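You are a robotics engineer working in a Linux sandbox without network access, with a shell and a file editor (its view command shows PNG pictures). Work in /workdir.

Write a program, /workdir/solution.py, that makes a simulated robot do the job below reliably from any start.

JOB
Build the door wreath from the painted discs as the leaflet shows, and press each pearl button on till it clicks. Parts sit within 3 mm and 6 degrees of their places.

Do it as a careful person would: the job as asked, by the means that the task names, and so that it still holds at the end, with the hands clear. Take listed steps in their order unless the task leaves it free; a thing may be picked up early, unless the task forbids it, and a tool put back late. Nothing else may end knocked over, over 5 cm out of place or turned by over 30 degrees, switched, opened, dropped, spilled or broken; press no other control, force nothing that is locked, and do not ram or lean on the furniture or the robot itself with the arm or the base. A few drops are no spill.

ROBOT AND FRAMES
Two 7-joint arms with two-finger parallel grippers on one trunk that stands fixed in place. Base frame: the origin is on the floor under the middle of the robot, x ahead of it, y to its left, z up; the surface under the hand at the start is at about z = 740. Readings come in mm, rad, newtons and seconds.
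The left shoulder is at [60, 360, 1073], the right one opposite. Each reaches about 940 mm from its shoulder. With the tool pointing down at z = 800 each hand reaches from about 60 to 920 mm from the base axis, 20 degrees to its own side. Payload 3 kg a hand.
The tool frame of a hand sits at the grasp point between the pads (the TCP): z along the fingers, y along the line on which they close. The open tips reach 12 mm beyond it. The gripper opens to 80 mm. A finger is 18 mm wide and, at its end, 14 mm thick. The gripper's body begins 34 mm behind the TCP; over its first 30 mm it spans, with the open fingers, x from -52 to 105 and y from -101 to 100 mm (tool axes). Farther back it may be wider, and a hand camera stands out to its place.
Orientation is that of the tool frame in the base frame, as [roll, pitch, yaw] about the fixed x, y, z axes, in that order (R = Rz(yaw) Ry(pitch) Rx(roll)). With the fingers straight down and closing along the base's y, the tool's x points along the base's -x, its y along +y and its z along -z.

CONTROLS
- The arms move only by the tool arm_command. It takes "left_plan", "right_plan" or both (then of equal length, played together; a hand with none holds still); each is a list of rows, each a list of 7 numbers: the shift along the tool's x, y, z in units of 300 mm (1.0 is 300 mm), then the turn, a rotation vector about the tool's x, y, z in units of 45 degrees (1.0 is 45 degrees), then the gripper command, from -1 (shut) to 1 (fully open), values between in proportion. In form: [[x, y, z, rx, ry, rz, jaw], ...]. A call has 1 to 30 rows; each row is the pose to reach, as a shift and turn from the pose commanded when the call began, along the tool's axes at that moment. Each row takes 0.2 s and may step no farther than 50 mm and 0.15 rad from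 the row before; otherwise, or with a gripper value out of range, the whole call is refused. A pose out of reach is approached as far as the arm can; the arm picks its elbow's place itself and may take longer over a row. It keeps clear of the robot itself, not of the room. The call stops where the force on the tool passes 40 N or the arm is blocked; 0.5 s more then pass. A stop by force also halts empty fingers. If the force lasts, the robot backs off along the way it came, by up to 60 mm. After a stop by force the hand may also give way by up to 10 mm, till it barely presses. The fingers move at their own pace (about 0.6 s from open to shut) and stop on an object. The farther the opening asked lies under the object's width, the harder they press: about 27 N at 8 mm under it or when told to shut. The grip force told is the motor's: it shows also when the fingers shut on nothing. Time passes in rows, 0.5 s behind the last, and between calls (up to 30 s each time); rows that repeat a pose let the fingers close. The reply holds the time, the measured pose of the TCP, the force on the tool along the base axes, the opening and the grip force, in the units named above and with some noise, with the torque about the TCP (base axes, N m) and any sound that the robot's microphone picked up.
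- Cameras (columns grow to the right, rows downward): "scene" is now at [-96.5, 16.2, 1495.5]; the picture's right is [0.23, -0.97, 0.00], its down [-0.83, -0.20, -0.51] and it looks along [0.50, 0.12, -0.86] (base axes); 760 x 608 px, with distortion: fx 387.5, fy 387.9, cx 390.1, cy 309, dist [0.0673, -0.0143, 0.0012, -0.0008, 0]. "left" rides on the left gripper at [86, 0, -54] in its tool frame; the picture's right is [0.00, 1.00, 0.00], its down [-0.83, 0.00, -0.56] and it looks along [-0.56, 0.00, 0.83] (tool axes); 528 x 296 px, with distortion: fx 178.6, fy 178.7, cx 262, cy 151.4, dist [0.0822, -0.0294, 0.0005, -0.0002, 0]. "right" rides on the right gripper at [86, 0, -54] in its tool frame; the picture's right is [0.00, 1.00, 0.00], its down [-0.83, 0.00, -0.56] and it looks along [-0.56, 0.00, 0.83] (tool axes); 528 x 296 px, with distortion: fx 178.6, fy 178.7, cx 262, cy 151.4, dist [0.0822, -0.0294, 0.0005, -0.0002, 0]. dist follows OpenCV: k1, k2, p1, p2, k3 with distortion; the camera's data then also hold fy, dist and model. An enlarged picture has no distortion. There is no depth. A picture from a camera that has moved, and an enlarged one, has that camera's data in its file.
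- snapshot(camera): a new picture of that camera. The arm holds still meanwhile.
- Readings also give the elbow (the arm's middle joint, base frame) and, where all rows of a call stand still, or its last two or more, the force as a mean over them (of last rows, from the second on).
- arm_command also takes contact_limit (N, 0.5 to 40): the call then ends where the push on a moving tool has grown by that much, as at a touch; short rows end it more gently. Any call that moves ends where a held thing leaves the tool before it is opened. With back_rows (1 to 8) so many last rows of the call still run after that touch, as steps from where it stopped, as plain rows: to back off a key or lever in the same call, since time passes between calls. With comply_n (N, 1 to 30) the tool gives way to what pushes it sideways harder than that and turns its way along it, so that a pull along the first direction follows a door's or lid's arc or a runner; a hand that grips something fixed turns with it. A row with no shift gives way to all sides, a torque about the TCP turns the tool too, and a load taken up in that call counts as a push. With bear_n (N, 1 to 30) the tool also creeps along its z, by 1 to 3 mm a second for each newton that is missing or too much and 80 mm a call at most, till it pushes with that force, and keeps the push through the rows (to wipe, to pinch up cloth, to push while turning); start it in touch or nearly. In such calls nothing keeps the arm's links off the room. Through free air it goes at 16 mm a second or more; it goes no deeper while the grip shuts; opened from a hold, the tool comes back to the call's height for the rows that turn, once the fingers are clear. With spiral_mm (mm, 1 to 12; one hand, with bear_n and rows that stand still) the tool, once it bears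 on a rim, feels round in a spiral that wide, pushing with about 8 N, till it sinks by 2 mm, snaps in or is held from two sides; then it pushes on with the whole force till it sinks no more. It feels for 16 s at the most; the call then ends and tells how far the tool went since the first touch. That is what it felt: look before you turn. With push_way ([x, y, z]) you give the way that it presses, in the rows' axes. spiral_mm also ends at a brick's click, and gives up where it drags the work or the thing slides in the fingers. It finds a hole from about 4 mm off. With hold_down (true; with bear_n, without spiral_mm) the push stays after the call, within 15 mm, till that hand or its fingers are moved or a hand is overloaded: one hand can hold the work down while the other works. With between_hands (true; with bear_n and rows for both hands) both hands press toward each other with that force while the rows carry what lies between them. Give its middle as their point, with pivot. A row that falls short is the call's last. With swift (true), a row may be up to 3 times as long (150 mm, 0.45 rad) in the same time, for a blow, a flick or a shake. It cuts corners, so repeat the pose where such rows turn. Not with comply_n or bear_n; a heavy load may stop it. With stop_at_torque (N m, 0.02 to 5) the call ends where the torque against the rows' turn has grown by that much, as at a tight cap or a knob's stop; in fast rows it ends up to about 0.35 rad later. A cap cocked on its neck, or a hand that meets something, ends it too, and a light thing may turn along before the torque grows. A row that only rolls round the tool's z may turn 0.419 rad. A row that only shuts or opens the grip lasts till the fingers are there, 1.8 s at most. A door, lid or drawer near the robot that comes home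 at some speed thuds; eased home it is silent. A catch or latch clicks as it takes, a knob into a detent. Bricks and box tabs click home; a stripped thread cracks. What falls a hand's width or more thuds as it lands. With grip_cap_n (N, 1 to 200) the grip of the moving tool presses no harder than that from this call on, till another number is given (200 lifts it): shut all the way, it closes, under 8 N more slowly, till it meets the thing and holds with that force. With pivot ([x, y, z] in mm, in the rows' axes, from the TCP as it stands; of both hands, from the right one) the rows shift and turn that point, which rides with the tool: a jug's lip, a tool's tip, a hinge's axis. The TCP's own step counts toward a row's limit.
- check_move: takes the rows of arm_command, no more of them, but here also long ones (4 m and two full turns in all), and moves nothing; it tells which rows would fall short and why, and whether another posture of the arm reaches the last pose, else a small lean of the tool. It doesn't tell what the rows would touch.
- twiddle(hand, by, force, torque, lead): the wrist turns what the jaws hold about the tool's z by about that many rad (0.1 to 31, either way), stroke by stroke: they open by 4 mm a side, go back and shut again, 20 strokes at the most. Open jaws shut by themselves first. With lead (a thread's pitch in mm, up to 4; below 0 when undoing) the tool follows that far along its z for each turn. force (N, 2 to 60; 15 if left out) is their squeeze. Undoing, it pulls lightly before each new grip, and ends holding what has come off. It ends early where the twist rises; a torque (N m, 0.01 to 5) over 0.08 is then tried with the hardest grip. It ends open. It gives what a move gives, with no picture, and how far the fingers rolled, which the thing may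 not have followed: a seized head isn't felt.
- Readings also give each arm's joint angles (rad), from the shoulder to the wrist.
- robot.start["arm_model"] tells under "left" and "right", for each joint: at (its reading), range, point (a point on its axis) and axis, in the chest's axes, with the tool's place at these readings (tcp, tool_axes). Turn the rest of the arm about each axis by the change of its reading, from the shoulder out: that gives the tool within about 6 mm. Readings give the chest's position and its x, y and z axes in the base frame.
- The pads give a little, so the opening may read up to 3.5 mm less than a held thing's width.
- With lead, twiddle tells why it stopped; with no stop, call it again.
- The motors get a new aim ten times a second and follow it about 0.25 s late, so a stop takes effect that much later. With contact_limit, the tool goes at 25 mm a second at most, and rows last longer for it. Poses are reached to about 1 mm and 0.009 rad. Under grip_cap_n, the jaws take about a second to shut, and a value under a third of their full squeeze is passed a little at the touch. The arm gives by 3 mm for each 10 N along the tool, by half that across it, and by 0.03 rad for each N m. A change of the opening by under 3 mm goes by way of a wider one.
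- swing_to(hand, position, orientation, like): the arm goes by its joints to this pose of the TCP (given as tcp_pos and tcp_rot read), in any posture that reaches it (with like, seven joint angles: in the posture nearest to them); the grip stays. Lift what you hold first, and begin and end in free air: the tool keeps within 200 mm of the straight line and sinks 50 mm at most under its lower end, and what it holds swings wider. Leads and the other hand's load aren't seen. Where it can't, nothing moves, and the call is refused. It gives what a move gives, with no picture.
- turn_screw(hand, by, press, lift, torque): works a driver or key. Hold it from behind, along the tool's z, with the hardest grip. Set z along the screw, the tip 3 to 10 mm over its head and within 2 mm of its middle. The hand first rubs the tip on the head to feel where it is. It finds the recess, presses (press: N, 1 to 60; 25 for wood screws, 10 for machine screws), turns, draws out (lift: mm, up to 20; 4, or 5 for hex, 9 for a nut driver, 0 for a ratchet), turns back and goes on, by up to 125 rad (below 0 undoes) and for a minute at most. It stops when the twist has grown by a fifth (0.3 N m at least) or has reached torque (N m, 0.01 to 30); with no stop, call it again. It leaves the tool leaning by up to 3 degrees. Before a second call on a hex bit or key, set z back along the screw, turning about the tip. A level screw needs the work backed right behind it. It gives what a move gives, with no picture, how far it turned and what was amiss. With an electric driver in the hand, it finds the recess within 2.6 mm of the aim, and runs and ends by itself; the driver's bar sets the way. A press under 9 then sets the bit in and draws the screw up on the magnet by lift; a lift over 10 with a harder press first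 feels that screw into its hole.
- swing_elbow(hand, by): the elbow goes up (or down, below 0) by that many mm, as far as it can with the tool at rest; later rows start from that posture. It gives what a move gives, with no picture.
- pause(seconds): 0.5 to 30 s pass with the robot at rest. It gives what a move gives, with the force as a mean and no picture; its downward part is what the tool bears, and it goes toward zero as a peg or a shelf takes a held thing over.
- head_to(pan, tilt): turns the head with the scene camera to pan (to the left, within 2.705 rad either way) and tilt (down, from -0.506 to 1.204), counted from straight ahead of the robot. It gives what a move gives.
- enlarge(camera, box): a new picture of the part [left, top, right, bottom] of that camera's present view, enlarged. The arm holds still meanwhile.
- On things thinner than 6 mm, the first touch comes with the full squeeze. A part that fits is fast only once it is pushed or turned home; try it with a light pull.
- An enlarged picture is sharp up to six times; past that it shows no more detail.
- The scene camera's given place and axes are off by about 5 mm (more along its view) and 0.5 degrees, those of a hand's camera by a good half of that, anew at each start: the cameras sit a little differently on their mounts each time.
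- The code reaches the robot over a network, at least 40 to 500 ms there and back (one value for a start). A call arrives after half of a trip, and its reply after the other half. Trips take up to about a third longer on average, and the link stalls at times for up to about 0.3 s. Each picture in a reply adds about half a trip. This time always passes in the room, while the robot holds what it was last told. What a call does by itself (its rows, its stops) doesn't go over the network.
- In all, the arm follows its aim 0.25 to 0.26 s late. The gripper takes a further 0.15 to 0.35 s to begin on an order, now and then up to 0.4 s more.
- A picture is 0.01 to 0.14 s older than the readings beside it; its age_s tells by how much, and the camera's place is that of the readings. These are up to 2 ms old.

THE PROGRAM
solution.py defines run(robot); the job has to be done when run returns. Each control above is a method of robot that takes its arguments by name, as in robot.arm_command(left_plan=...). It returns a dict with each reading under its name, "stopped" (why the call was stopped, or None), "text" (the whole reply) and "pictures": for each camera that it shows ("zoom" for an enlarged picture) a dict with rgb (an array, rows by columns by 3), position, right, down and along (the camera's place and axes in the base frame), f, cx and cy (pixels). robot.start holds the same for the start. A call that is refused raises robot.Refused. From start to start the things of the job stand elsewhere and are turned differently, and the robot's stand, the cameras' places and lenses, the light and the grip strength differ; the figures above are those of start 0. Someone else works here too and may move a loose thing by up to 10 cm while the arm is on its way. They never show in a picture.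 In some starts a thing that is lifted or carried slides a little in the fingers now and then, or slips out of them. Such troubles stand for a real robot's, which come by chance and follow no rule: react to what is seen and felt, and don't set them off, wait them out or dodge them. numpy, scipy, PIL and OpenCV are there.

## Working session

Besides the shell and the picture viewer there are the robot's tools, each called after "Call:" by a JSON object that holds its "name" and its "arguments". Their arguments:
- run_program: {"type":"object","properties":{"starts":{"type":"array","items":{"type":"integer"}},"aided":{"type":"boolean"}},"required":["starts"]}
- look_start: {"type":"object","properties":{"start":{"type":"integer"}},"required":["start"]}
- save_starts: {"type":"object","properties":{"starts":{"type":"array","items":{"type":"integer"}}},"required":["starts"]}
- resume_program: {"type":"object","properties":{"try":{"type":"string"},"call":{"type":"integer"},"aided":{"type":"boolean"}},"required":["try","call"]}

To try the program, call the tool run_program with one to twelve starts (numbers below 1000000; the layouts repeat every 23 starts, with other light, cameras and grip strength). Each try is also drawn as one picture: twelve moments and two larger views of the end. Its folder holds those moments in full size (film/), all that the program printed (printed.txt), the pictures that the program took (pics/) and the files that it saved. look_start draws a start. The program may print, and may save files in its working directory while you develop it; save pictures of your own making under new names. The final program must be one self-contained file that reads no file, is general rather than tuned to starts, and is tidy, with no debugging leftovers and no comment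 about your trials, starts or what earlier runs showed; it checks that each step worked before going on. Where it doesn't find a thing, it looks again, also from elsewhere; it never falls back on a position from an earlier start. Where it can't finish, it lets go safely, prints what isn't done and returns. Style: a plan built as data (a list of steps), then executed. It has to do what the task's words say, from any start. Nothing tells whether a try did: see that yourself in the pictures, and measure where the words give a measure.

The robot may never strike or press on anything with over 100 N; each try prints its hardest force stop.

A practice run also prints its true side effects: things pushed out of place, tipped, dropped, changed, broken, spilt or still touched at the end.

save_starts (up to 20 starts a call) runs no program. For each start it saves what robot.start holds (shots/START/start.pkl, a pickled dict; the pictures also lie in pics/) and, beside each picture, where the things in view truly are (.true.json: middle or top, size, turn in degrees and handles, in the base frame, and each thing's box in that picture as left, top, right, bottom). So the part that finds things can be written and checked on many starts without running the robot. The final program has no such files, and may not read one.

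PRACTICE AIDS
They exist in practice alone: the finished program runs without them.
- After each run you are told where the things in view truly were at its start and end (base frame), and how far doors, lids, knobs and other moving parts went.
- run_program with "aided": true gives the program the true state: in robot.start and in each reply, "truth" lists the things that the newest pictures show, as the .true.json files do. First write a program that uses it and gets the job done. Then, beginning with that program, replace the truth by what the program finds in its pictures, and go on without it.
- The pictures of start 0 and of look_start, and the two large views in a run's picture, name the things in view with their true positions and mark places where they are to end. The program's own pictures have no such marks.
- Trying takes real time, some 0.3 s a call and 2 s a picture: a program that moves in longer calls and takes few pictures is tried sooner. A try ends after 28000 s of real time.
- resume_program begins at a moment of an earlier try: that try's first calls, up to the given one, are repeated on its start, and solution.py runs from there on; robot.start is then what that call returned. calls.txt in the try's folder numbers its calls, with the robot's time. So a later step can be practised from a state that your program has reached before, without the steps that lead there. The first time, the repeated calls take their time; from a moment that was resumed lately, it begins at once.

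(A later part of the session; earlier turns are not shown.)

```bash
cd /workdir && cat src/g_survey.py
```

```text
# -------------------------------------------------------------------------------- surveying

SURE_FIT, GOOD_FIT, FAIR_FIT, POOR_FIT, FAINT_FIT = 0.6, 0.55, 0.47, 0.42, 0.33
TILES = grid([70], (400, 0, -400))  # of the scene camera's pictures, on the table
STATIONS = grid((-90, 170), (450, 150, -150, -450))  # where the hands look for hidden parts


class Surveyor:
    """Finds the things on the bench and keeps the world up to date."""

    def __init__(self, robot, world):
        self.world = world
        self.head = Head(robot)
        self.hands = [Hand(robot, name, world) for name in ("left", "right")]
        self.calibrated = False
        self.mirages = []  # places where a close look showed no part
        self.losses = []  # places where a part went missing

    def use(self, hand):
        """The hand, with the other one out of its way."""
        for other in self.hands:
            if other is not hand:
                other.park()
        return hand

    def nearest_hand(self, point):
        return min(self.hands, key=lambda hand: norm(hand.shoulder - point))

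    def survey(self):
        """Find the fixtures and the loose parts afresh. What is not in plain view is searched for."""
        world = self.world
        if world.table is None:
            self.find_bench()
        if not self.calibrated:
            self.calibrate()
        known = [part.middle for part in world.parts]
        self.scan_from_above(KINDS)
        self.losses += [point for point in known if all(norm(part.middle - point) > 15 for part in world.parts)]
        ring, eyes = spot(world.wreath.pose), []
        close = [(ring, 15)] + 3 * [(ring, 45)]
        wide = [(point, 15) for point in placed(world.table, STATIONS)]
        looks = close + wide if world.wreath.mounted() else wide + close
        for point, slant in [(point, 15) for point in self.losses[:3]] + looks:
            if self.all_found():
                return self.losses.clear()
            hand = self.use(self.nearest_hand(point))
            goals = hand.vantages(point, 280, slant, aim=(22, 0), unlike=eyes * (slant > 15))[:12]
            if len(goals):
                hand.travel(goals)
                self.scan([hand.photograph(point, 380)], [point], KINDS)
                eyes.append(spot(hand.placement))
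        if not self.all_found():
            self.mirages.clear()

    def all_found(self):
        """Whether every part is accounted for. Those that were seen only faintly get a close look."""
        for part in [part for part in self.world.parts
                     if not part.measured and part.fit < GOOD_FIT + 0.1 * (tilt(part.pose) > 1)]:
            self.measure(self.use(self.nearest_hand(part.middle)), part)
        return not any(self.world.missing(kind) for kind in KINDS)

    def find_bench(self):
        """Look about for the ring, and for the table's edges round it."""
        for hand in self.hands:
            hand.withdraw()
        for target in polar(550, np.array([15, -30, 60, -75]), TABLE_HEIGHT):
            if self.find_ring(self.head.face(target), target):
                ring = spot(self.world.wreath.pose)
                self.world.table = self.fixture(TABLE, self.head.face(ring), shift(ring))
                return
        raise Setback("the ring is not to be seen")

    def find_ring(self, view, centre):
        """Whether the ring is found, wherever it lies in the view. Its size tells how far off the camera is."""
        wreath = self.world.wreath
        places = Overhead(view, centre, (450, 750), 4, 75).rings()[:3]
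        if wreath.pose is not None:
            places.insert(0, spot(wreath.pose))
        for place in places:
            near = self.head.photograph(place, 520)
            shape, slack = wreath.shape(), ON_TABLE if self.calibrated else ANY_HEIGHT
            thirds = shift((*place[:2], TABLE_HEIGHT)) @ turn(Z, np.arange(0, 360, 4).reshape(3, -1))
            pose = max((locate(shape, [near], guesses, 120 if wreath.mounted() else 32, 4, slack, keep=2)
                        for guesses in thirds), key=lambda option: option[1])[0]
            alike = [locate(shape, [near], [pose @ turn(Z, yaw)], 8, 4, slack) for yaw in range(0, 360, 60)]
            pose, fit = max(alike, key=lambda option: option[1] + 0.1 * wreath.turned_like(option[0]))
            if fit > GOOD_FIT:
                error = shift(sighted(spot(pose), near.eye, TABLE_HEIGHT) - spot(pose))
                self.head.mount = inv(near.given) @ error @ near.camera
                wreath.pose = error @ pose
                return True
        return False

    def fixture(self, shape, view, guess, known=None):
        """The pose of a fixture, searched for round the guess.

        Where the view shows too little of it, it is where it has been seen before, or else a hand takes a look.
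        """
        guesses = guess @ turn(Z, np.arange(-12, 13, 2))
        pose, fit = locate(shape, [view], guesses, 130, 4, ON_TABLE)
        if fit < FAINT_FIT and known is None and self.world.table is not None:
            view = self.nearest_hand(spot(guess)).look(spot(guess), 900, 420, 25, aim=(15, 0))
            self.use(None)
            pose, fit = locate(shape, [view], guesses, 130, 4, ON_TABLE)
        if fit < FAINT_FIT and known is None:
            raise Setback("the bench does not look as expected")
        return known if fit < FAINT_FIT else pose

    def scan_from_above(self, kinds):
        """Find the fixtures, and parts of the kinds, with the scene camera."""
        world, head = self.world, self.head
        whole = self.find_wreath()
        world.table = self.fixture(TABLE, whole, world.table, world.table)
        world.leaflet = self.fixture(LEAFLET, whole, world.table @ shift(X * LEAFLET_AHEAD), world.leaflet)
        centres = placed(world.table, TILES)
        tiles = [head.photograph(centre, 600) for centre in centres]
        for side, tile in zip((1, -1), tiles[::2]):
            guess = world.table @ shift(Y * side * BOARD_ASIDE)
            world.boards[side] = self.fixture(BOARD, tile, guess, world.boards.get(side))
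        world.parts = []
        ring = spot(world.wreath.pose)
        self.scan([head.photograph(ring, 340), *tiles], [ring, *centres], kinds)
        return tiles

    def calibrate(self):
        """Calibrate each hand's camera on a disc, and the scene camera on both of these discs."""
        self.head.mount = np.eye(4)
        tiles = self.scan_from_above(DISCS)
        discs, seen = [], []
        for hand in self.hands:
            handy = np.array([520, 0.75 * hand.shoulder[1] + 0.6 * self.world.table[1, 3], TABLE_HEIGHT])
            choices = [part for part in self.world.parts if part not in discs]
            if not choices:
                raise Setback("too few discs are to be seen")
            discs.append(min(choices, key=lambda part: norm(part.middle - handy) + 20 * tilt(part.pose)
                             + 300 * self.doubted(part.middle)))
            seen.append(discs[-1].middle)
            try:
                self.use(hand).calibrate(discs[-1])
            except Setback:
                self.mirages.append(seen[-1])
                raise
        self.head.align(np.array(seen), np.array([part.middle for part in discs]))
        both = Shape(2.5, [placed(part.pose, solid) for part in discs for solid in part.kind.shape.solids])
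        refine(both, np.eye(4), tiles, (4, 3, 2, 1, 1), [FIXED] * 6, calibrate=self.head)
        if min(agreement(part.kind.shape, part.pose, tiles, 1) for part in discs) < GOOD_FIT:
            raise Setback("the cameras disagree about the discs")
        self.calibrated, self.world.doubt, self.mirages = True, 3.0, []

    def doubted(self, point):
        return sum(norm((point - mirage)[:2]) < 15 for mirage in self.mirages)

    def scan(self, views, centres, kinds):
        """Add the parts of the kinds that the views show: on the floors, and else on top of other things."""
        overheads = [Overhead(view, centre, (300, 300), 1.5, 70 if view.tool is None else 60)
                     for view, centre in zip(views, centres)]
        for on_top, overhead in product((False, True), overheads):
            self.add_discs(overhead, on_top)
            for kind in (BOW, BUTTERFLY, TALL, SHORT, PEARL):
                if kind in kinds and not self.surely_found(kind):
                    self.add_parts(kind, overhead, on_top)

    def surely_found(self, kind):
        return not self.world.missing(kind) and all(part.fit > SURE_FIT for part in self.world.loose(kind))

    def add_discs(self, overhead, on_top):
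        """Add the missing discs, which are told apart by the colour of their petals."""
        wanted = [kind for kind in DISCS if self.world.missing(kind)]
        if wanted:
            hints = overhead.hubs() if on_top else overhead.discs()
            found = list(self.sightings(wanted[0], overhead.view, hints, on_top))
            misfits = [[petal_misfit(kind, self.petal_hue(part, near)) for kind in wanted] for part, near in found]
            for row, column in zip(*linear_sum_assignment(np.reshape(misfits, (-1, len(wanted))))):
                if misfits[row][column] < 0.2:
                    self.world.parts.append(Part(wanted[column], found[row][0].pose, found[row][0].fit))

    def add_parts(self, kind, overhead, on_top):
        """Add parts of the kind; of too many, those that fit best are kept."""
        world = self.world
        hints = overhead.outlines(kind, world.bases()) if on_top and not kind.span else overhead.blobs(kind)
        for part, _ in self.sightings(kind, overhead.view, hints, on_top):
            world.parts.append(part)
            if world.missing(kind) < 0:
                world.parts.remove(min(world.loose(kind), key=lambda other: other.fit))
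            if self.surely_found(kind):
                return

    def sightings(self, kind, view, hints, on_top):
        """The new parts of the kind at the hinted places, each with its enlarged picture."""
        world = self.world
        fresh = (point for point in hints if world.edge_gap(point) > -10 and not world.hidden(point, view.eye, on_top))
        for point in islice(fresh, 4 if on_top else 10):
            near = view.source.photograph(point, 2.4 * kind.extent + 30)
            part = self.examine(kind, [near], point, 26 if kind.keyed else 8 + kind.span / 4)
            known = any(norm((part.middle - other.middle)[:2]) < 14 for other in world.loose(kind))
            known |= on_top and world.hidden(part.middle, view.eye, on_top)
            if not known and part.fit > FAIR_FIT + 0.15 * self.doubted(part.middle):
                yield part, near

    @staticmethod
    def petal_hue(part, view):
        """The hue of a disc's petals, from the sectors that show their dark rim."""
        petals, rim = (np.array([view.colours(placed(part.pose, circle(radius, 1))) for radius in radii])
                       for radii in (range(22, 46, 3), (56, 57, 58)))
        contrast = petals.max(-1).mean(0) / (rim.max(-1).mean(0) + 8)
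        shown = contrast >= min(1.4, np.median(contrast[contrast >= np.median(contrast)]))
        return np.median(hues(petals[:, shown].reshape(-1, 3)), axis=1) - view.source.cast

    def examine(self, kind, views, point, radius, but=None):
        """The part of the kind that best explains the views near the point."""
        world, eye = self.world, views[-1].eye
        levels, options = world.levels(point, eye, but), []
        for level in levels:
            guesses = resting_poses(kind, flat_leans(kind), point, eye, level)
            pose, fit = locate_part(kind, views, guesses, radius, LEVEL)
            drop = kind.lowest(pose) - level
            pose = refine(kind.shape, shift(-Z * drop) @ pose, views, (2.5, 1.5, 1, 0.7), ON_TABLE)
            odd = abs(drop) > 2.5 or not world.bears(Part(kind, pose), level, but)
            options.append((fit - 0.12 * odd, Part(kind, pose, fit)))
        guesses = np.concatenate([resting_poses(kind, propped_leans(kind), point, eye, level) for level in levels])
        pose, fit = locate_part(kind, views, guesses, radius, LOOSE)
        options.append((fit - (0.07 if kind.span or views[-1].tool is not None else 0.13), Part(kind, pose, fit)))
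        part = max(options, key=lambda option: option[0])[1]
        part.fit *= plausibility(part, views[-1])
        if kind.reversible and tilt(part.pose) > 90:
            part.pose = part.pose @ shift(Z * kind.height) @ turn(X, 180)
        return part

    def measure(self, hand, part):
        """Look at a part from close by, until two looks agree on how it lies. False if it is not there."""
        kind, seen, views, eyes = part.kind, part.middle, [], []
        for _ in range(4):
            view = hand.look(part.middle, 2.2 * kind.extent + 35, unlike=eyes, but=part)
            eyes.append(view.eye)
            found = self.examine(kind, views[-1:] + [view], part.middle, 14, but=part)
            if kind in DISCS:
                hue = self.petal_hue(found, view)
                found.fit *= kind is min(DISCS, key=lambda other: petal_misfit(other, hue))
            if found.fit > POOR_FIT:
                as_before = max(tilt(found.pose), tilt(part.pose)) < 1 and norm(found.middle - part.middle) < 3
                part.pose, part.fit = found.pose, found.fit
                if found.fit > GOOD_FIT and (views or as_before):
                    part.measured = True
                    return True
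                views.append(view)
            elif views:
                views.clear()
            elif len(eyes) > 1:
                break
        self.world.parts.remove(part)
        self.mirages.append(seen)
        return False

    def confirm(self, hand, part):
        """From just over a part, trim its place. False if it should be in plain view and is not there."""
        view = hand.photograph(part.middle, 2.2 * part.kind.extent + 20)
        slack = (FREE, FREE, 0.05, FIXED, FIXED, FREE if part.kind.keyed else FIXED)
        pose, fit = locate(part.kind.shape, [view], [part.pose], 4, 1, slack)
        screened = self.world.screened(part, view.eye)
        if fit > (GOOD_FIT if screened else POOR_FIT):
            part.pose = pose
        return fit > POOR_FIT or screened

    @staticmethod
    def check_grip(hand):
        """See how the held part really sits between the fingers."""
        part, kind = hand.held, hand.held.kind
        view = hand.photograph(placed(hand.pose, part.middle[None])[0], 1.3 * kind.extent + 30)
        closing = hand.pose[:3, 1]
        down = unit(closing * closing[2] - Z)
        axes = np.column_stack([np.cross(down, closing), down, closing])
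        step, spin = (1.7, FREE) if kind.keyed else (1, 0.5)
        slid = shift(np.outer((0, 2, 4, 7), down)) @ hand.pose @ part.pose
        pose, fit = locate(kind.shape, [view], slid, 0, step, (0.35, 3, 0.3, 0.5, spin, 1.5), axes)
        swings = turn(Y, np.array([0, -5, 5, -10, 10, -20, 20, -35, 35]))
        swung = hand.pose @ shift(part.middle) @ swings @ shift(-part.middle) @ part.pose
        other, other_fit = locate(kind.shape, [view], swung, 8, step, (1, 1, 0.3, 0.5, spin, 5), axes)
        if max(fit, other_fit) < POOR_FIT:
            raise Setback(f"the {kind.name} sits badly in the fingers")
        part.pose = inv(hand.pose) @ (other if other_fit > fit + 0.08 else pose)

    def check_peg(self, hand, peg):
        """Measure the peg with the camera of the hand that is about to use it; whether it is there."""
        wreath = self.world.wreath
        if peg.square:
            self.track_wreath(hand)
        view = hand.photograph((wreath.tip(peg) + spot(wreath.seat(peg))) / 2, 60)
        slack = (FREE, FREE, FIXED, FIXED, FIXED, FIXED)
        pose, fit = locate(wreath.peg_shape(peg), [view], [wreath.pose], 6, 0.7, slack)
        if fit < POOR_FIT and wreath.stacks[peg]:  # the part round the peg tells its place nearly as well
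            offset = shift(peg.offset + Z * wreath.level(peg, -1))
            pose, fit = locate(wreath.stacks[peg][-1].shape, [view], [wreath.pose @ offset], 6, 1.5, slack)
            pose = pose @ inv(offset)
        if fit > POOR_FIT:
            wreath.pose = pose
        return fit > POOR_FIT

    def seat_gap(self, hand, kind, peg):
        """How far over the peg's seat a part of the kind sits, or None; a doubt needs a second look."""
        wreath, eyes, gaps = self.world.wreath, [], []
        for _ in range(3):
            if eyes or norm(spot(hand.pose) - wreath.tip(peg)) > 80:
                hand.travel(hand.vantages(wreath.tip(peg), 140, 35, unlike=eyes)[:12])
            self.track_wreath(hand)
            seat = wreath.seat(peg)
            view = hand.photograph(spot(seat) + Z * kind.height / 2, 2.2 * kind.extent + 35)
            eyes.append(view.eye)
            slack = (0.5, 0.5, FREE, 1, 1, FREE if kind.keyed else FIXED)
            guesses = shift(np.outer(np.arange(0, peg.top - wreath.level(peg) + 4, 3), Z)) @ seat
            pose, fit = locate(wreath.seated_shape(kind, peg), [view], guesses, 0, 1.5, slack)
            offset = spot(pose) - spot(seat)
            if fit > POOR_FIT and norm(offset[:2]) < 2.5 and turn_between(seat, pose) < 5:
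                gaps.append(offset[2])
                if abs(gaps[-1]) < kind.leeway or len(gaps) > 1:
                    return gaps[-1]
        return None

    def track_wreath(self, hand):
        """Follow small shifts and turns of the wreath, in a wide picture from where the hand is."""
        wreath = self.world.wreath
        view = hand.enlarge(np.zeros(2), hand.frame)
        guesses = wreath.pose @ turn(Z, np.arange(-4, 5))
        pose, fit = locate(wreath.shape(), [view], guesses, 9, 1.5, ON_TABLE, keep=3)
        if fit > POOR_FIT:
            wreath.pose = pose

    def find_wreath(self):
        """Look for the wreath with the scene camera, with both hands out of the way."""
        self.use(None)
        whole = self.head.enlarge(np.zeros(2), self.head.frame)
        if not self.find_ring(whole, spot(self.world.table)):
            raise Setback("the ring is not to be seen")
        return whole
```

```bash
cd /workdir && cat src/h_planning.py
```

```text
# --------------------------------------------------------------------------------- planning

PAD_HALF, PAD_DEPTHS = 7.5, (-8, 11)  # the part of a pad that can be relied on
LEAST_GAP = 1.2
PLAYS = (5.5, 2.5, 1.5)  # between each open finger and the part; the wider the better
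YAWS = turn(Z, np.arange(0, 360, 15))


@dataclass(eq=False)
class Grip:
    """A way for a hand to take a part."""
    hand: Hand
    hold: np.ndarray  # the part's pose in the tool frame
    width: float
    play: float
    cost: float
    cramped: bool = False  # the fingers may well hit something on the way
    direct: bool = False  # the part can go on its peg without being put down first
    slide: np.ndarray = None  # for a hold by the top edge alone: the shift to a roomier place


def standoff(tools, length):
    """Tool poses drawn back from a grip, as steeply as the pads let the part pass."""
    across = tools[..., :3, 1]
    return shift(unit(Z - across * across[..., 2:]) * length) @ tools


def grip_poses(part):
    """Tool poses that would hold the part, with the widths and how poor each hold is."""
    kind, axis = part.kind, part.pose[:3, 2]
    across = unit(np.cross(Z, axis)) if 1 < tilt(part.pose) < 179 else Y
    closings = [(turn(axis, spin)[:3, :3] @ across, 2 * kind.radius) for spin in np.arange(0, 360, 7.5)]
    closings += [(side * axis, kind.height) for side in (1, -1) if not kind.span]
    line = np.outer(np.arange(kind.deck + 0.5, kind.height - kind.crown), Z)
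    offsets = np.array(list(product((0, -4, 4), [0], (0, 4, 6.5, 8, 10, 12))), float)
    frames, widths = [], []
    for closing, width in closings:
        if abs(closing[2]) < 0.55:
            fingers = unit(closing * closing[2] - Z)
            frame = shift(placed(part.pose, line).mean(0) if width != kind.height else part.middle)
            frame[:3, :3] = np.column_stack([np.cross(closing, fingers), closing, fingers])
            frames.append(frame)
            widths.append(width)
    within = (turn(Y, np.arange(-35, 57, 7))[:, None] @ shift(-offsets)).reshape(-1, 4, 4)
    tools = (np.array(frames)[:, None] @ within).reshape(-1, 4, 4)
    widths = np.repeat(widths, len(within))
    x, _, z = placed(inv(tools) @ part.pose, line).T
    touching = (abs(x) < PAD_HALF) & (z > PAD_DEPTHS[0]) & (z < PAD_DEPTHS[1])
    length = touching.sum(0)
    poorness = np.maximum(10 - length, 0) * 0.6 + abs((x * touching).sum(0)) / np.maximum(length, 1) * 0.4
    poorness += 6 * abs(tools[:, 2, 1]) + angle_between(tools[:, :3, 2], -Z) / 15
    return tools[length >= 5], widths[length >= 5], poorness[length >= 5]


def the_right_way_up(kind, hold):
    """The hold, with a reversible part's top toward the hand."""
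    return hold @ shift(Z * kind.height) @ turn(X, 180) if kind.reversible and hold[2, 2] > 0 else hold


class Planner:
    """Chooses grips, and the tool poses at which a held part is mounted or put down."""

    def __init__(self, world, hands):
        self.world, self.hands = world, hands

    def grips(self, hand, part):
        """The grips that are within reach and clear of everything, best first."""
        world = self.world
        tools, widths, costs = grip_poses(part)
        usable = hand.reaches(tools) & hand.reaches(standoff(tools, 45))
        level = part.kind.lowest(part.pose)
        under = [floor for floor in world.floors() if floor[2] < level + 4] + part.prisms()[1:]
        around = [floor for floor in world.floors() if floor[2] >= level + 4] + world.obstacles(part)
        grips, failed_here = [], any(norm(spot(mishap) - part.middle) < 22 for mishap in hand.mishaps)
        for width in set(widths[usable]):
            chosen = np.flatnonzero(usable & (widths == width))
            chosen = chosen[hand.clearance(tools[chosen], under, width + 5) > LEAST_GAP]
            room = hand.clearance(tools[chosen], around, width + 2 * PLAYS[-1])
            chosen, room = chosen[room > 0], room[room > 0]
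            if not len(chosen):
                continue
            plays = np.full(len(chosen), PLAYS[-1])
            for play in PLAYS[-2::-1]:
                plays[hand.clearance(tools[chosen], under + around, width + 2 * play) > LEAST_GAP] = play
            total = (costs[chosen] + hand.effort(tools[chosen]) / 2 + np.maximum(8 - room, 0) * 0.7
                     + np.maximum(2 - room, 0) * 4 + 10 / plays - 10 / PLAYS[0])
            grips += [Grip(hand, inv(tool) @ part.pose, width, play, cost, failed_here or gap < 1.5)
                      for tool, play, cost, gap in zip(tools[chosen], plays, total, room)]
        return sorted(grips, key=lambda grip: grip.cost)

    def choose(self, part, peg, hands, mount=True):
        """The best grip for getting the part onto the peg, or nearer to that; None if there is none."""
        kind, options = part.kind, []
        for hand in hands:
            distinct = {}
            for grip in self.grips(hand, part):
                hold = grip.hold[:3] if kind.keyed else grip.hold[:3, 2:]
                distinct.setdefault(tuple(np.round(hold, 1).ravel() + 0.0), grip)
            for rank, grip in enumerate(distinct.values()):
                held = Part(kind, the_right_way_up(kind, grip.hold))
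                start = part.pose @ inv(grip.hold)
                costs = self.mountings(hand, held, peg, start, spare=0.15)[1] if mount and rank < 200 else []
                grip.direct = len(costs) > 0
                if not grip.direct:
                    costs = 40 + self.landings(held, grip.width)[1]
                grip.cost += min(costs, default=np.inf)
                options.append(grip)
                if grip.direct and rank >= 12:
                    break
        best = self.cheapest(part, options)
        if (best is None or best.cramped) and not kind.span:
            return self.cheapest(part, [grip for hand in hands for grip in self.slides(hand, part)]) or best
        return best

    @staticmethod
    def cheapest(part, grips):
        """The best of the grips to which its hand has a way."""
        for grip in sorted(grips, key=lambda grip: grip.cost)[:12]:
            if np.isfinite(grip.cost) and grip.hand.route(standoff(part.pose @ inv(grip.hold), 45)) is not None:
                return grip
        return None

    def slides(self, hand, part):
        """Holds, just over a board's height, by which a hemmed-in part can be slid to where there is more room."""
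        kind, world, offsets = part.kind, self.world, polar(35, np.arange(0, 360, 15))
        rooms = self.room(part.middle + offsets[:, None] * np.linspace(0, 1, 8)[:, None], part) - kind.radius
        gains = (rooms[:, -1] - rooms[:, 0]) * (rooms.min(1) > min(rooms[0, 0], 3) - 0.5) * (rooms[0, 0] < 30)
        pitches = np.arange(-35, 36, 7)
        tools = fingers_down(0, pitches) @ shift(np.outer(6 * np.sign(pitches), X) - FINGERTIP * Z)
        tools = shift(np.outer(kind.lowest(part.pose) + BOARD_TOP + 1 - lowest_point(tools, 0), Z)) @ tools
        tools = shift(part.middle * [1, 1, 0]) @ (YAWS[:, None] @ tools).reshape(-1, 4, 4)
        tools = tools[hand.reaches(tools) & hand.reaches(standoff(tools, 45))]
        endwise = abs(tools[:, :3, 1] @ part.pose[:3, 2]).clip(0, 1)
        widths = endwise * kind.height + 2 * kind.radius * np.sqrt(1 - endwise ** 2)
        costs = hand.effort(tools) / 2 + angle_between(tools[:, :3, 2], -Z) / 8 + widths / 2
        grips = []
        for offset, gain in zip(offsets[gains > 8], gains[gains > 8]):
            way = shift(np.outer((0, 0.5, 1), offset))[:, None] @ tools
            gaps = hand.clearance(way, world.obstacles(part), widths.max(initial=0) + 8).min(0)
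            clear = (gaps > 2.5) & hand.reaches(way[-1]) & (hand.clearance(way, world.floors()).min(0) > 0.5)
            total = costs - gain / 3 - np.minimum(gaps, 8) + abs(tools[:, :3, 0] @ offset) / 10
            grips += [Grip(hand, inv(tools[k]) @ part.pose, widths[k], 4, total[k], slide=offset)
                      for k in np.flatnonzero(clear)]
        return grips

    def lookout(self, tools, kind, peg):
        """From tool poses at a seat, those from which the camera sees the peg past the held part."""
        level = self.world.wreath.level(peg)
        back = -unit(tools[..., :3, 0] * [1, 1, 0]) * (kind.span + 12)
        return shift(back + Z * (max(peg.top + 20, 84 if kind.span else 0) - level)) @ tools

    def mountings(self, hand, held, peg, start=None, spare=0.0, looked=False):
        """The tool poses that seat the held part on the peg, best first, and their costs.

        Each has that much reach to spare. Unless the hand has looked at the peg already, each needs a lookout too.
        """
        kind, solids = held.kind, self.world.solids()
        tools = self.world.wreath.seat(peg) @ (YAWS[:1] if kind.keyed else YAWS) @ inv(held.pose)
        lean = angle_between(tools[0, :3, 2], -Z)
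        if lean > 40:
            return tools[:0], []
        over = shift(Z * 50) @ tools
        lookouts = over if looked else self.lookout(tools, kind, peg)
        reached = hand.reaches(np.stack([tools, over, lookouts]), spare).all(0)
        if not reached.any():
            return tools[:0], []
        tools, lookouts = tools[reached], lookouts[reached]
        opening = 2 * kind.radius + 11
        seated, raised, looking = hand.clearance(np.stack([tools, shift(Z * 7) @ tools, lookouts]), solids, opening)
        costs = hand.effort(tools, start) / 2 + lean / 8 + np.maximum(8 - raised, 0) + np.maximum(1.2 - seated, 0) * 3
        least = 0.3 if kind.clicks else -1.7  # a part that needs no pressing may drop the last bit
        order = [k for k in np.argsort(costs) if seated[k] > least and raised[k] > 3 and looking[k] > 8]
        return tools[order], costs[order]

    @staticmethod
    def landings(held, width):
        """Tool poses that rest the held part on a floor at the origin, best first, and their costs.

        Best is a part that ends upright; next best is one that lies on its side.
        """
        kind = held.kind
        tools = fingers_down(0, np.arange(-42, 64, 3))
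        tools = shift(-placed(tools, held.middle[None])[:, 0] * [1, 1, 0]
                      - np.outer(kind.lowest(tools @ held.pose), Z)) @ tools
        leans = tilt(tools @ held.pose)
        costs = np.where(leans < kind.rights_itself - 6, 16 * leans / kind.rights_itself,
                         np.where(abs(leans - 90) < 25, 30 + abs(leans - 90) / 4, np.inf))
        costs += angle_between(tools[:, :3, 2], -Z) / 40
        clear = lowest_point(tools, width + 11) > LEAST_GAP - 0.7
        order = [k for k in np.argsort(costs) if clear[k] and np.isfinite(costs[k])]
        return tools[order], costs[order]

    @staticmethod
    def handy(hand, points):
        """Which points the hand reaches in a plain posture."""
        turns = np.concatenate([YAWS[::3] @ fingers_down(0, pitch) for pitch in (0, 14)])
        return hand.reaches(shift(points + 20 * Z)[:, None] @ turns, 0.3).any(1)

    def room(self, points, but=None):
        """How far the points are, sideways, from the obstacles, the boards' edges and the table's brink."""
        gaps = [prism_gaps(solid, points)[0] for solid in self.world.obstacles(but)]
        gaps += [abs(prism_gaps(board, points)[0]) for board in self.world.floors()[1:]]
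        return np.min([*gaps, self.world.edge_gap(points) - 40], axis=0)

    def free_places(self, kind, peg, near):
        """Roomy places on the floors, from where a hand can get to the peg, and their costs."""
        world = self.world
        points = placed(world.table, grid(np.arange(-140, 300, 15), np.arange(-540, 541, 15)))
        for board in world.floors()[1:]:
            points[prism_gaps(board, points)[0] < 0, 2] += BOARD_TOP
        room = np.minimum(self.room(points), norm((points - spot(world.wreath.pose))[:, :2], axis=1) - 170)
        points, room = points[room > kind.extent + 6], room[room > kind.extent + 6] - kind.extent
        useful = np.zeros(len(points), bool)
        for hand in self.hands:
            if self.handy(hand, world.wreath.tip(peg)[None])[0]:
                useful |= self.handy(hand, points)
        costs = np.maximum(35 - room, 0) / 3 + norm(points - near, axis=1) / 150 + 25 * ~useful
        return points, costs + 4 * (world.edge_gap(points) < 130)

    def put_downs(self, hand, peg):
        """Tool poses at which the held part can be put down, best first."""
        held, world = hand.held, self.world
        landings, landing_costs = self.landings(held, hand.opening)
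        places, place_costs = self.free_places(held.kind, peg, spot(hand.pose))
        landings = (YAWS[:, None] @ landings).reshape(-1, 4, 4)
        costs = place_costs[:, None] + np.tile(landing_costs, len(YAWS))
        for batch in np.array_split(np.argsort(costs, axis=None)[:60000], 20):
            place, landing = np.unravel_index(batch, costs.shape)
            tools = shift(places[place]) @ landings[landing]
            clear = hand.reaches(tools) & hand.reaches(shift(Z * 70) @ tools)
            clear[clear] = hand.clearance(tools[clear], world.obstacles(), hand.opening + 11) > 6
            clear[clear] = hand.clearance(tools[clear], world.floors(), hand.opening + 11) > LEAST_GAP - 0.8
            if clear.any():
                return tools[clear][np.argsort(costs.flat[batch][clear] + hand.effort(tools[clear]) / 2)]
        return landings[:0]
```

```bash
cd /workdir && cat src/i_builder.py
```

```text
# --------------------------------------------------------------------------------- building


@dataclass(frozen=True)
class Step:
    """Put a part of the kind on the peg, as the leaflet's picture of that number shows."""
    picture: int
    kind: Kind
    peg: Peg

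    def __str__(self):
        return f"picture {self.picture}, {self.kind.name} at {self.peg.bearing} degrees from the hanger"


PLAN = [
    *[Step(2, SHORT, peg) for peg in SHORT_PEGS],
    Step(3, RED, RED_PEG), Step(3, PINK, PINK_PEG), Step(3, VIOLET, VIOLET_PEG),
    *[Step(4, TALL, peg) for peg in TALL_PEGS],
    Step(5, WHITE, WHITE_PEG), Step(5, BLUE, BLUE_PEG), Step(5, YELLOW, YELLOW_PEG),
    *[Step(6, PEARL, peg) for peg in SHORT_PEGS + TALL_PEGS],
    Step(7, BUTTERFLY, BUTTERFLY_POST), Step(7, BOW, BOW_POST),
]
ATTEMPTS = 14


class Builder:
    """Carries out steps: takes a part, turns it upright if need be, and mounts it."""

    def __init__(self, robot):
        self.robot, self.world = robot, World()
        self.surveyor = Surveyor(robot, self.world)
        self.hands = self.surveyor.hands
        self.planner = Planner(self.world, self.hands)
        self.unsure = True  # the bench has to be surveyed before the next move
        self.placer = None  # the hand that has left a part on the present step's peg

    def carry_out(self, step):
        """Whether the step got done."""
        self.placer = None
        for _ in range(ATTEMPTS):
            try:
                self.empty_hands(step.peg)
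                if self.placer and self.check(step):
                    return True
                if self.unsure or not self.world.loose(step.kind):
                    self.surveyor.survey()
                    self.unsure = False
                    if self.placer and self.world.missing(step.kind):
                        continue  # it may be on the peg after all
                    self.placer = None
                if self.advance(step) and self.check(step):
                    return True
            except (Setback, self.robot.Refused) as setback:
                print(f"{step}: {setback}")
                self.unsure = True
        return False

    def advance(self, step):
        """Move one part: onto the peg if that can be done, or else to where that gets easier. True if onto the peg."""
        ring = spot(self.world.wreath.pose)
        parts = sorted(self.world.loose(step.kind),
                       key=lambda part: norm(part.middle - ring) + 5 * tilt(part.pose))
        if not parts:
            raise Setback(f"no {step.kind.name} is to be seen")
        moves = [(other, False) for other in self.in_the_way(parts[0], step.peg)]
        moves += [(part, True) for part in parts] + [(other, False) for other in self.neighbours(parts)]
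        for part, mount in moves:
            grip = self.planner.choose(part, step.peg, self.hands, mount)
            if grip is None and not part.measured:
                self.look_at(part, self.surveyor.nearest_hand(part.middle))
                grip = self.planner.choose(part, step.peg, self.hands, mount)
            if grip is None:
                continue
            self.look_at(part, grip.hand)
            grip = self.planner.choose(part, step.peg, [grip.hand], mount)
            return grip is not None and self.handle(part, grip, step.peg)
        raise Setback(f"no {step.kind.name} can be gripped")

    def look_at(self, part, hand):
        if not self.surveyor.measure(self.surveyor.use(hand), part):
            self.surveyor.losses.append(part.middle)
            raise Setback(f"the {part.kind.name} is not where it was seen")

    def handle(self, part, grip, peg):
        """Take the part as far as the grip allows; whether that is onto the peg."""
        self.reach_for(part, grip)
        if grip.slide is not None:
            self.slide(part, grip)
            return False
        self.pick(part, grip)
        if grip.direct and self.mount(grip.hand, peg):
            return True
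        self.put_down(grip.hand, peg)
        return False

    def check(self, step):
        """Whether the part that was left on the peg is home. One that is not gets a push."""
        hand, kind, peg = self.surveyor.use(self.placer), step.kind, step.peg
        felt = None  # the gap that the last push met
        for _ in range(3):
            gap = self.surveyor.seat_gap(hand, kind, peg)
            if gap is None:
                print(f"{step}: it is not on its peg")
                self.unsure = True
                return False
            silent = kind.clicks and not hand.clicked
            looks_home = abs(gap) < kind.leeway
            if (looks_home and not silent) if felt is None else (looks_home or felt < 1.5):
                if silent:
                    print(f"{step}: it is pressed home, but no click was heard")
                self.world.wreath.stacks[peg].append(kind)
                return True
            felt = self.push_home(hand, kind, peg, gap)
        raise Setback(f"the {kind.name} does not go home")

    def in_the_way(self, part, peg):
        """The loose parts that lie on this one, or that it would cover on the peg."""
        span, seat = part.kind.span, spot(self.world.wreath.seat(peg))
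        for other in self.world.parts:
            lies_on = (norm((other.middle - part.middle)[:2]) < span + other.kind.span - 15 * other.kind.keyed
                       and other.kind.lowest(other.pose) > part.kind.lowest(part.pose) + 0.5)
            covered = norm((other.middle - seat)[:2]) < span + other.kind.extent + (12 if span else 25)
            if other is not part and (lies_on or covered):
                yield other

    def neighbours(self, parts):
        """The other loose parts that may keep the fingers from these."""
        return [other for other in self.world.parts if other not in parts
                and any(distance(other.prisms(), part.middle[None], 50)[0] < 35 for part in parts)]

    def reach_for(self, part, grip):
        """Bring the open fingers round the part."""
        hand, kind = grip.hand, part.kind
        hand.jaw = grip.width + 2 * grip.play
        hand.travel([standoff(part.pose @ inv(grip.hold), 45)])
        if not self.surveyor.confirm(hand, part):
            hand.mishaps.append(part.pose @ inv(grip.hold))
            raise Setback(f"the {kind.name} has moved")
        tool = part.pose @ inv(grip.hold)
        hand.move(standoff(tool, kind.height + 6 if tilt(part.pose) < 10 else 28))
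        if hand.touch(tool, 6) > 2:
            hand.mishaps.append(tool)
            hand.rise(25)
            raise Setback(f"something keeps the fingers from the {kind.name}")
        if hand.pose[2, 3] < tool[2, 3] - 0.8:
            hand.rise(tool[2, 3] - hand.pose[2, 3])

    @staticmethod
    def slide(part, grip):
        """Pinch the part lightly and slide it along its floor."""
        hand = grip.hand
        hand.set_jaw(grip.width - 2)
        left = hand.touch(shift(grip.slide) @ hand.aim, 8)
        part.pose, part.measured = shift(grip.slide - left * unit(grip.slide)) @ part.pose, False
        hand.release()

    def pick(self, part, grip):
        """Close the fingers on the part and lift it."""
        hand, kind = grip.hand, part.kind
        hand.set_jaw(0)
        if not -4 < hand.opening - grip.width < 1:
            hand.mishaps.append(hand.pose)
            self.surveyor.mirages += [part.middle] * (hand.opening < 8)
            raise Setback(f"the fingers did not close well on the {kind.name}")
        taken = Part(kind, inv(hand.pose) @ part.pose)
        hand.held = Part(kind, the_right_way_up(kind, shift(-Y * taken.middle[1]) @ taken.pose))
        hand.clicked = False
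        self.world.parts.remove(part)
        way_out = self.world.wreath.way_out(part)
        if way_out.any():
            hand.touch(shift(3 * Z) @ hand.aim, 8)
            hand.touch(shift(way_out) @ hand.aim, 8)
        hand.rise(14, step=4)
        hand.rise(30)

    def mount(self, hand, peg):
        """Put the held part on the peg; False if it cannot go on as it is held."""
        kind, offsets = hand.held.kind, [0, 1.3, -1.3]  # along the camera's view, where it is least sure
        for _ in range(6):
            tools, _ = self.planner.mountings(hand, hand.held, peg)
            if not len(tools) or not offsets:
                return False
            hand.travel(self.planner.lookout(tools, kind, peg))
            if not self.surveyor.check_peg(hand, peg):
                self.surveyor.find_wreath()
                continue
            self.surveyor.check_grip(hand)
            tools, _ = self.planner.mountings(hand, hand.held, peg, spare=-0.15, looked=True)
            turns = turn_between(hand.pose, tools) if len(tools) else [180]
            if min(turns) > 25:
                continue
            tool = tools[np.argmin(turns)]
            if self.slide_on(hand, shift(unit(tool[:3, 0] * [1, 1, 0]) * offsets.pop(0)) @ tool, peg):
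                self.placer = hand
                hand.release()
                return True
            hand.rise(max(tool[2, 3] + peg.top - self.world.wreath.level(peg) + 15 - hand.pose[2, 3], 5))
        raise Setback(f"the {kind.name} does not go on")

    def slide_on(self, hand, tool, peg):
        """Lower the held part over the peg toward its seated tool pose; whether it went on."""
        depth = peg.top - self.world.wreath.level(peg)
        hand.move(shift(Z * (hand.aim[2, 3] - tool[2, 3])) @ tool)
        hand.move(shift(Z * (depth + 2.5)) @ tool, step=8)
        entered = shift(Z * (depth - 5)) @ tool
        if all(hand.touch(entered, newtons, step=1) > 1.8 for newtons in (4, 6)):
            return False
        if hand.held.kind.clicks:
            self.press(hand, tool)
            return True
        seated = any(hand.touch(shift(-Z) @ tool, newtons) < 5 for newtons in (4, 6))
        return seated or not hand.held.kind.span  # a spacer that binds slides down once it is let go

    @staticmethod
    def press(hand, tool):
        """Press toward a seated tool pose, harder and harder, until it clicks."""
        for newtons in (8, 15, 22):
            hand.touch(shift(-Z * newtons / 2.5) @ tool, newtons, step=1)
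            if hand.clicked:
                return

    def push_home(self, hand, kind, peg, gap):
        """Push a part down its peg with the fingertips; the gap that a light push leaves."""
        wreath = self.world.wreath
        hand.jaw = 12 if wreath.level(peg) + kind.height < peg.top + 1 else 0
        tools = wreath.seat(peg) @ shift(Z * (kind.height + FINGERTIP)) @ YAWS @ fingers_down()
        tools = tools[hand.reaches(tools) & (hand.clearance(tools, self.world.solids(), hand.jaw) > 1)]
        tools = tools[np.argsort(hand.effort(tools))]
        over = shift(Z * max(gap + 8, peg.top - wreath.level(peg) - kind.height + 8))
        hand.travel(over @ tools)
        tool = tools[np.argmin(turn_between(hand.pose, tools))]
        felt = hand.touch(tool, 4, step=2)
        if kind.clicks:
            self.press(hand, tool)
        hand.jaw = 40
        hand.rise(gap + 30)
        return felt

    def put_down(self, hand, peg):
        """Stand the held part on a free place, as upright as the grip allows."""
        held = hand.held
        for _ in range(4):
            tools = self.planner.put_downs(hand, peg)[:20]
            hand.travel(shift(Z * 25) @ tools)
            tool = tools[np.argmin([norm(shift(Z * 25) @ tool - hand.pose) for tool in tools])]
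            if hand.touch(shift(-Z * 4) @ tool, 3, step=2) < 12:
                pose = hand.pose @ held.pose
                if tilt(pose) < held.kind.rights_itself:
                    pose = shift((*spot(pose)[:2], held.kind.lowest(tool @ held.pose))) @ turn(Z, heading(pose[:3, 0]))
                self.world.parts.append(Part(held.kind, pose, 1.0))
                return hand.release()
            hand.mishaps.append(tool)
        raise Setback(f"no free place for the {held.kind.name}")

    def empty_hands(self, peg):
        """After a setback, put down what a hand still holds, or note where it has lost it."""
        for hand in self.hands:
            if hand.held:
                hand.set_jaw(0)
                if hand.opening > 8:
                    self.put_down(hand, peg)
                    continue
                self.surveyor.losses.insert(0, np.r_[hand.pose[:2, 3], TABLE_HEIGHT])
                if norm((spot(hand.pose) - self.world.wreath.tip(peg))[:2]) < 20:
                    self.placer = hand
            if hand.jaw == 0:
                hand.release()

    def finish(self):
        """Leave the hands empty and clear of the bench. Failing a free place, a part is set down where it is."""
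        for last_resort in (False, False, True):
            try:
                for hand in self.hands:
                    if hand.held and last_resort:
                        hand.touch(shift(Z * (TABLE_HEIGHT - hand.aim[2, 3])) @ hand.aim, 3)
                        hand.release()
                if self.world.table is not None:
                    self.empty_hands(PEGS[0])
                    self.surveyor.use(None)
                return
            except (Setback, self.robot.Refused) as setback:
                print(f"clearing the hands: {setback}")


def run(robot):
    builder = Builder(robot)
    steps = list(PLAN)
    while steps and builder.carry_out(steps[0]):
        print(f"done: {steps.pop(0)}")
    builder.finish()
    for step in steps:
        print(f"NOT DONE: {step}")
```

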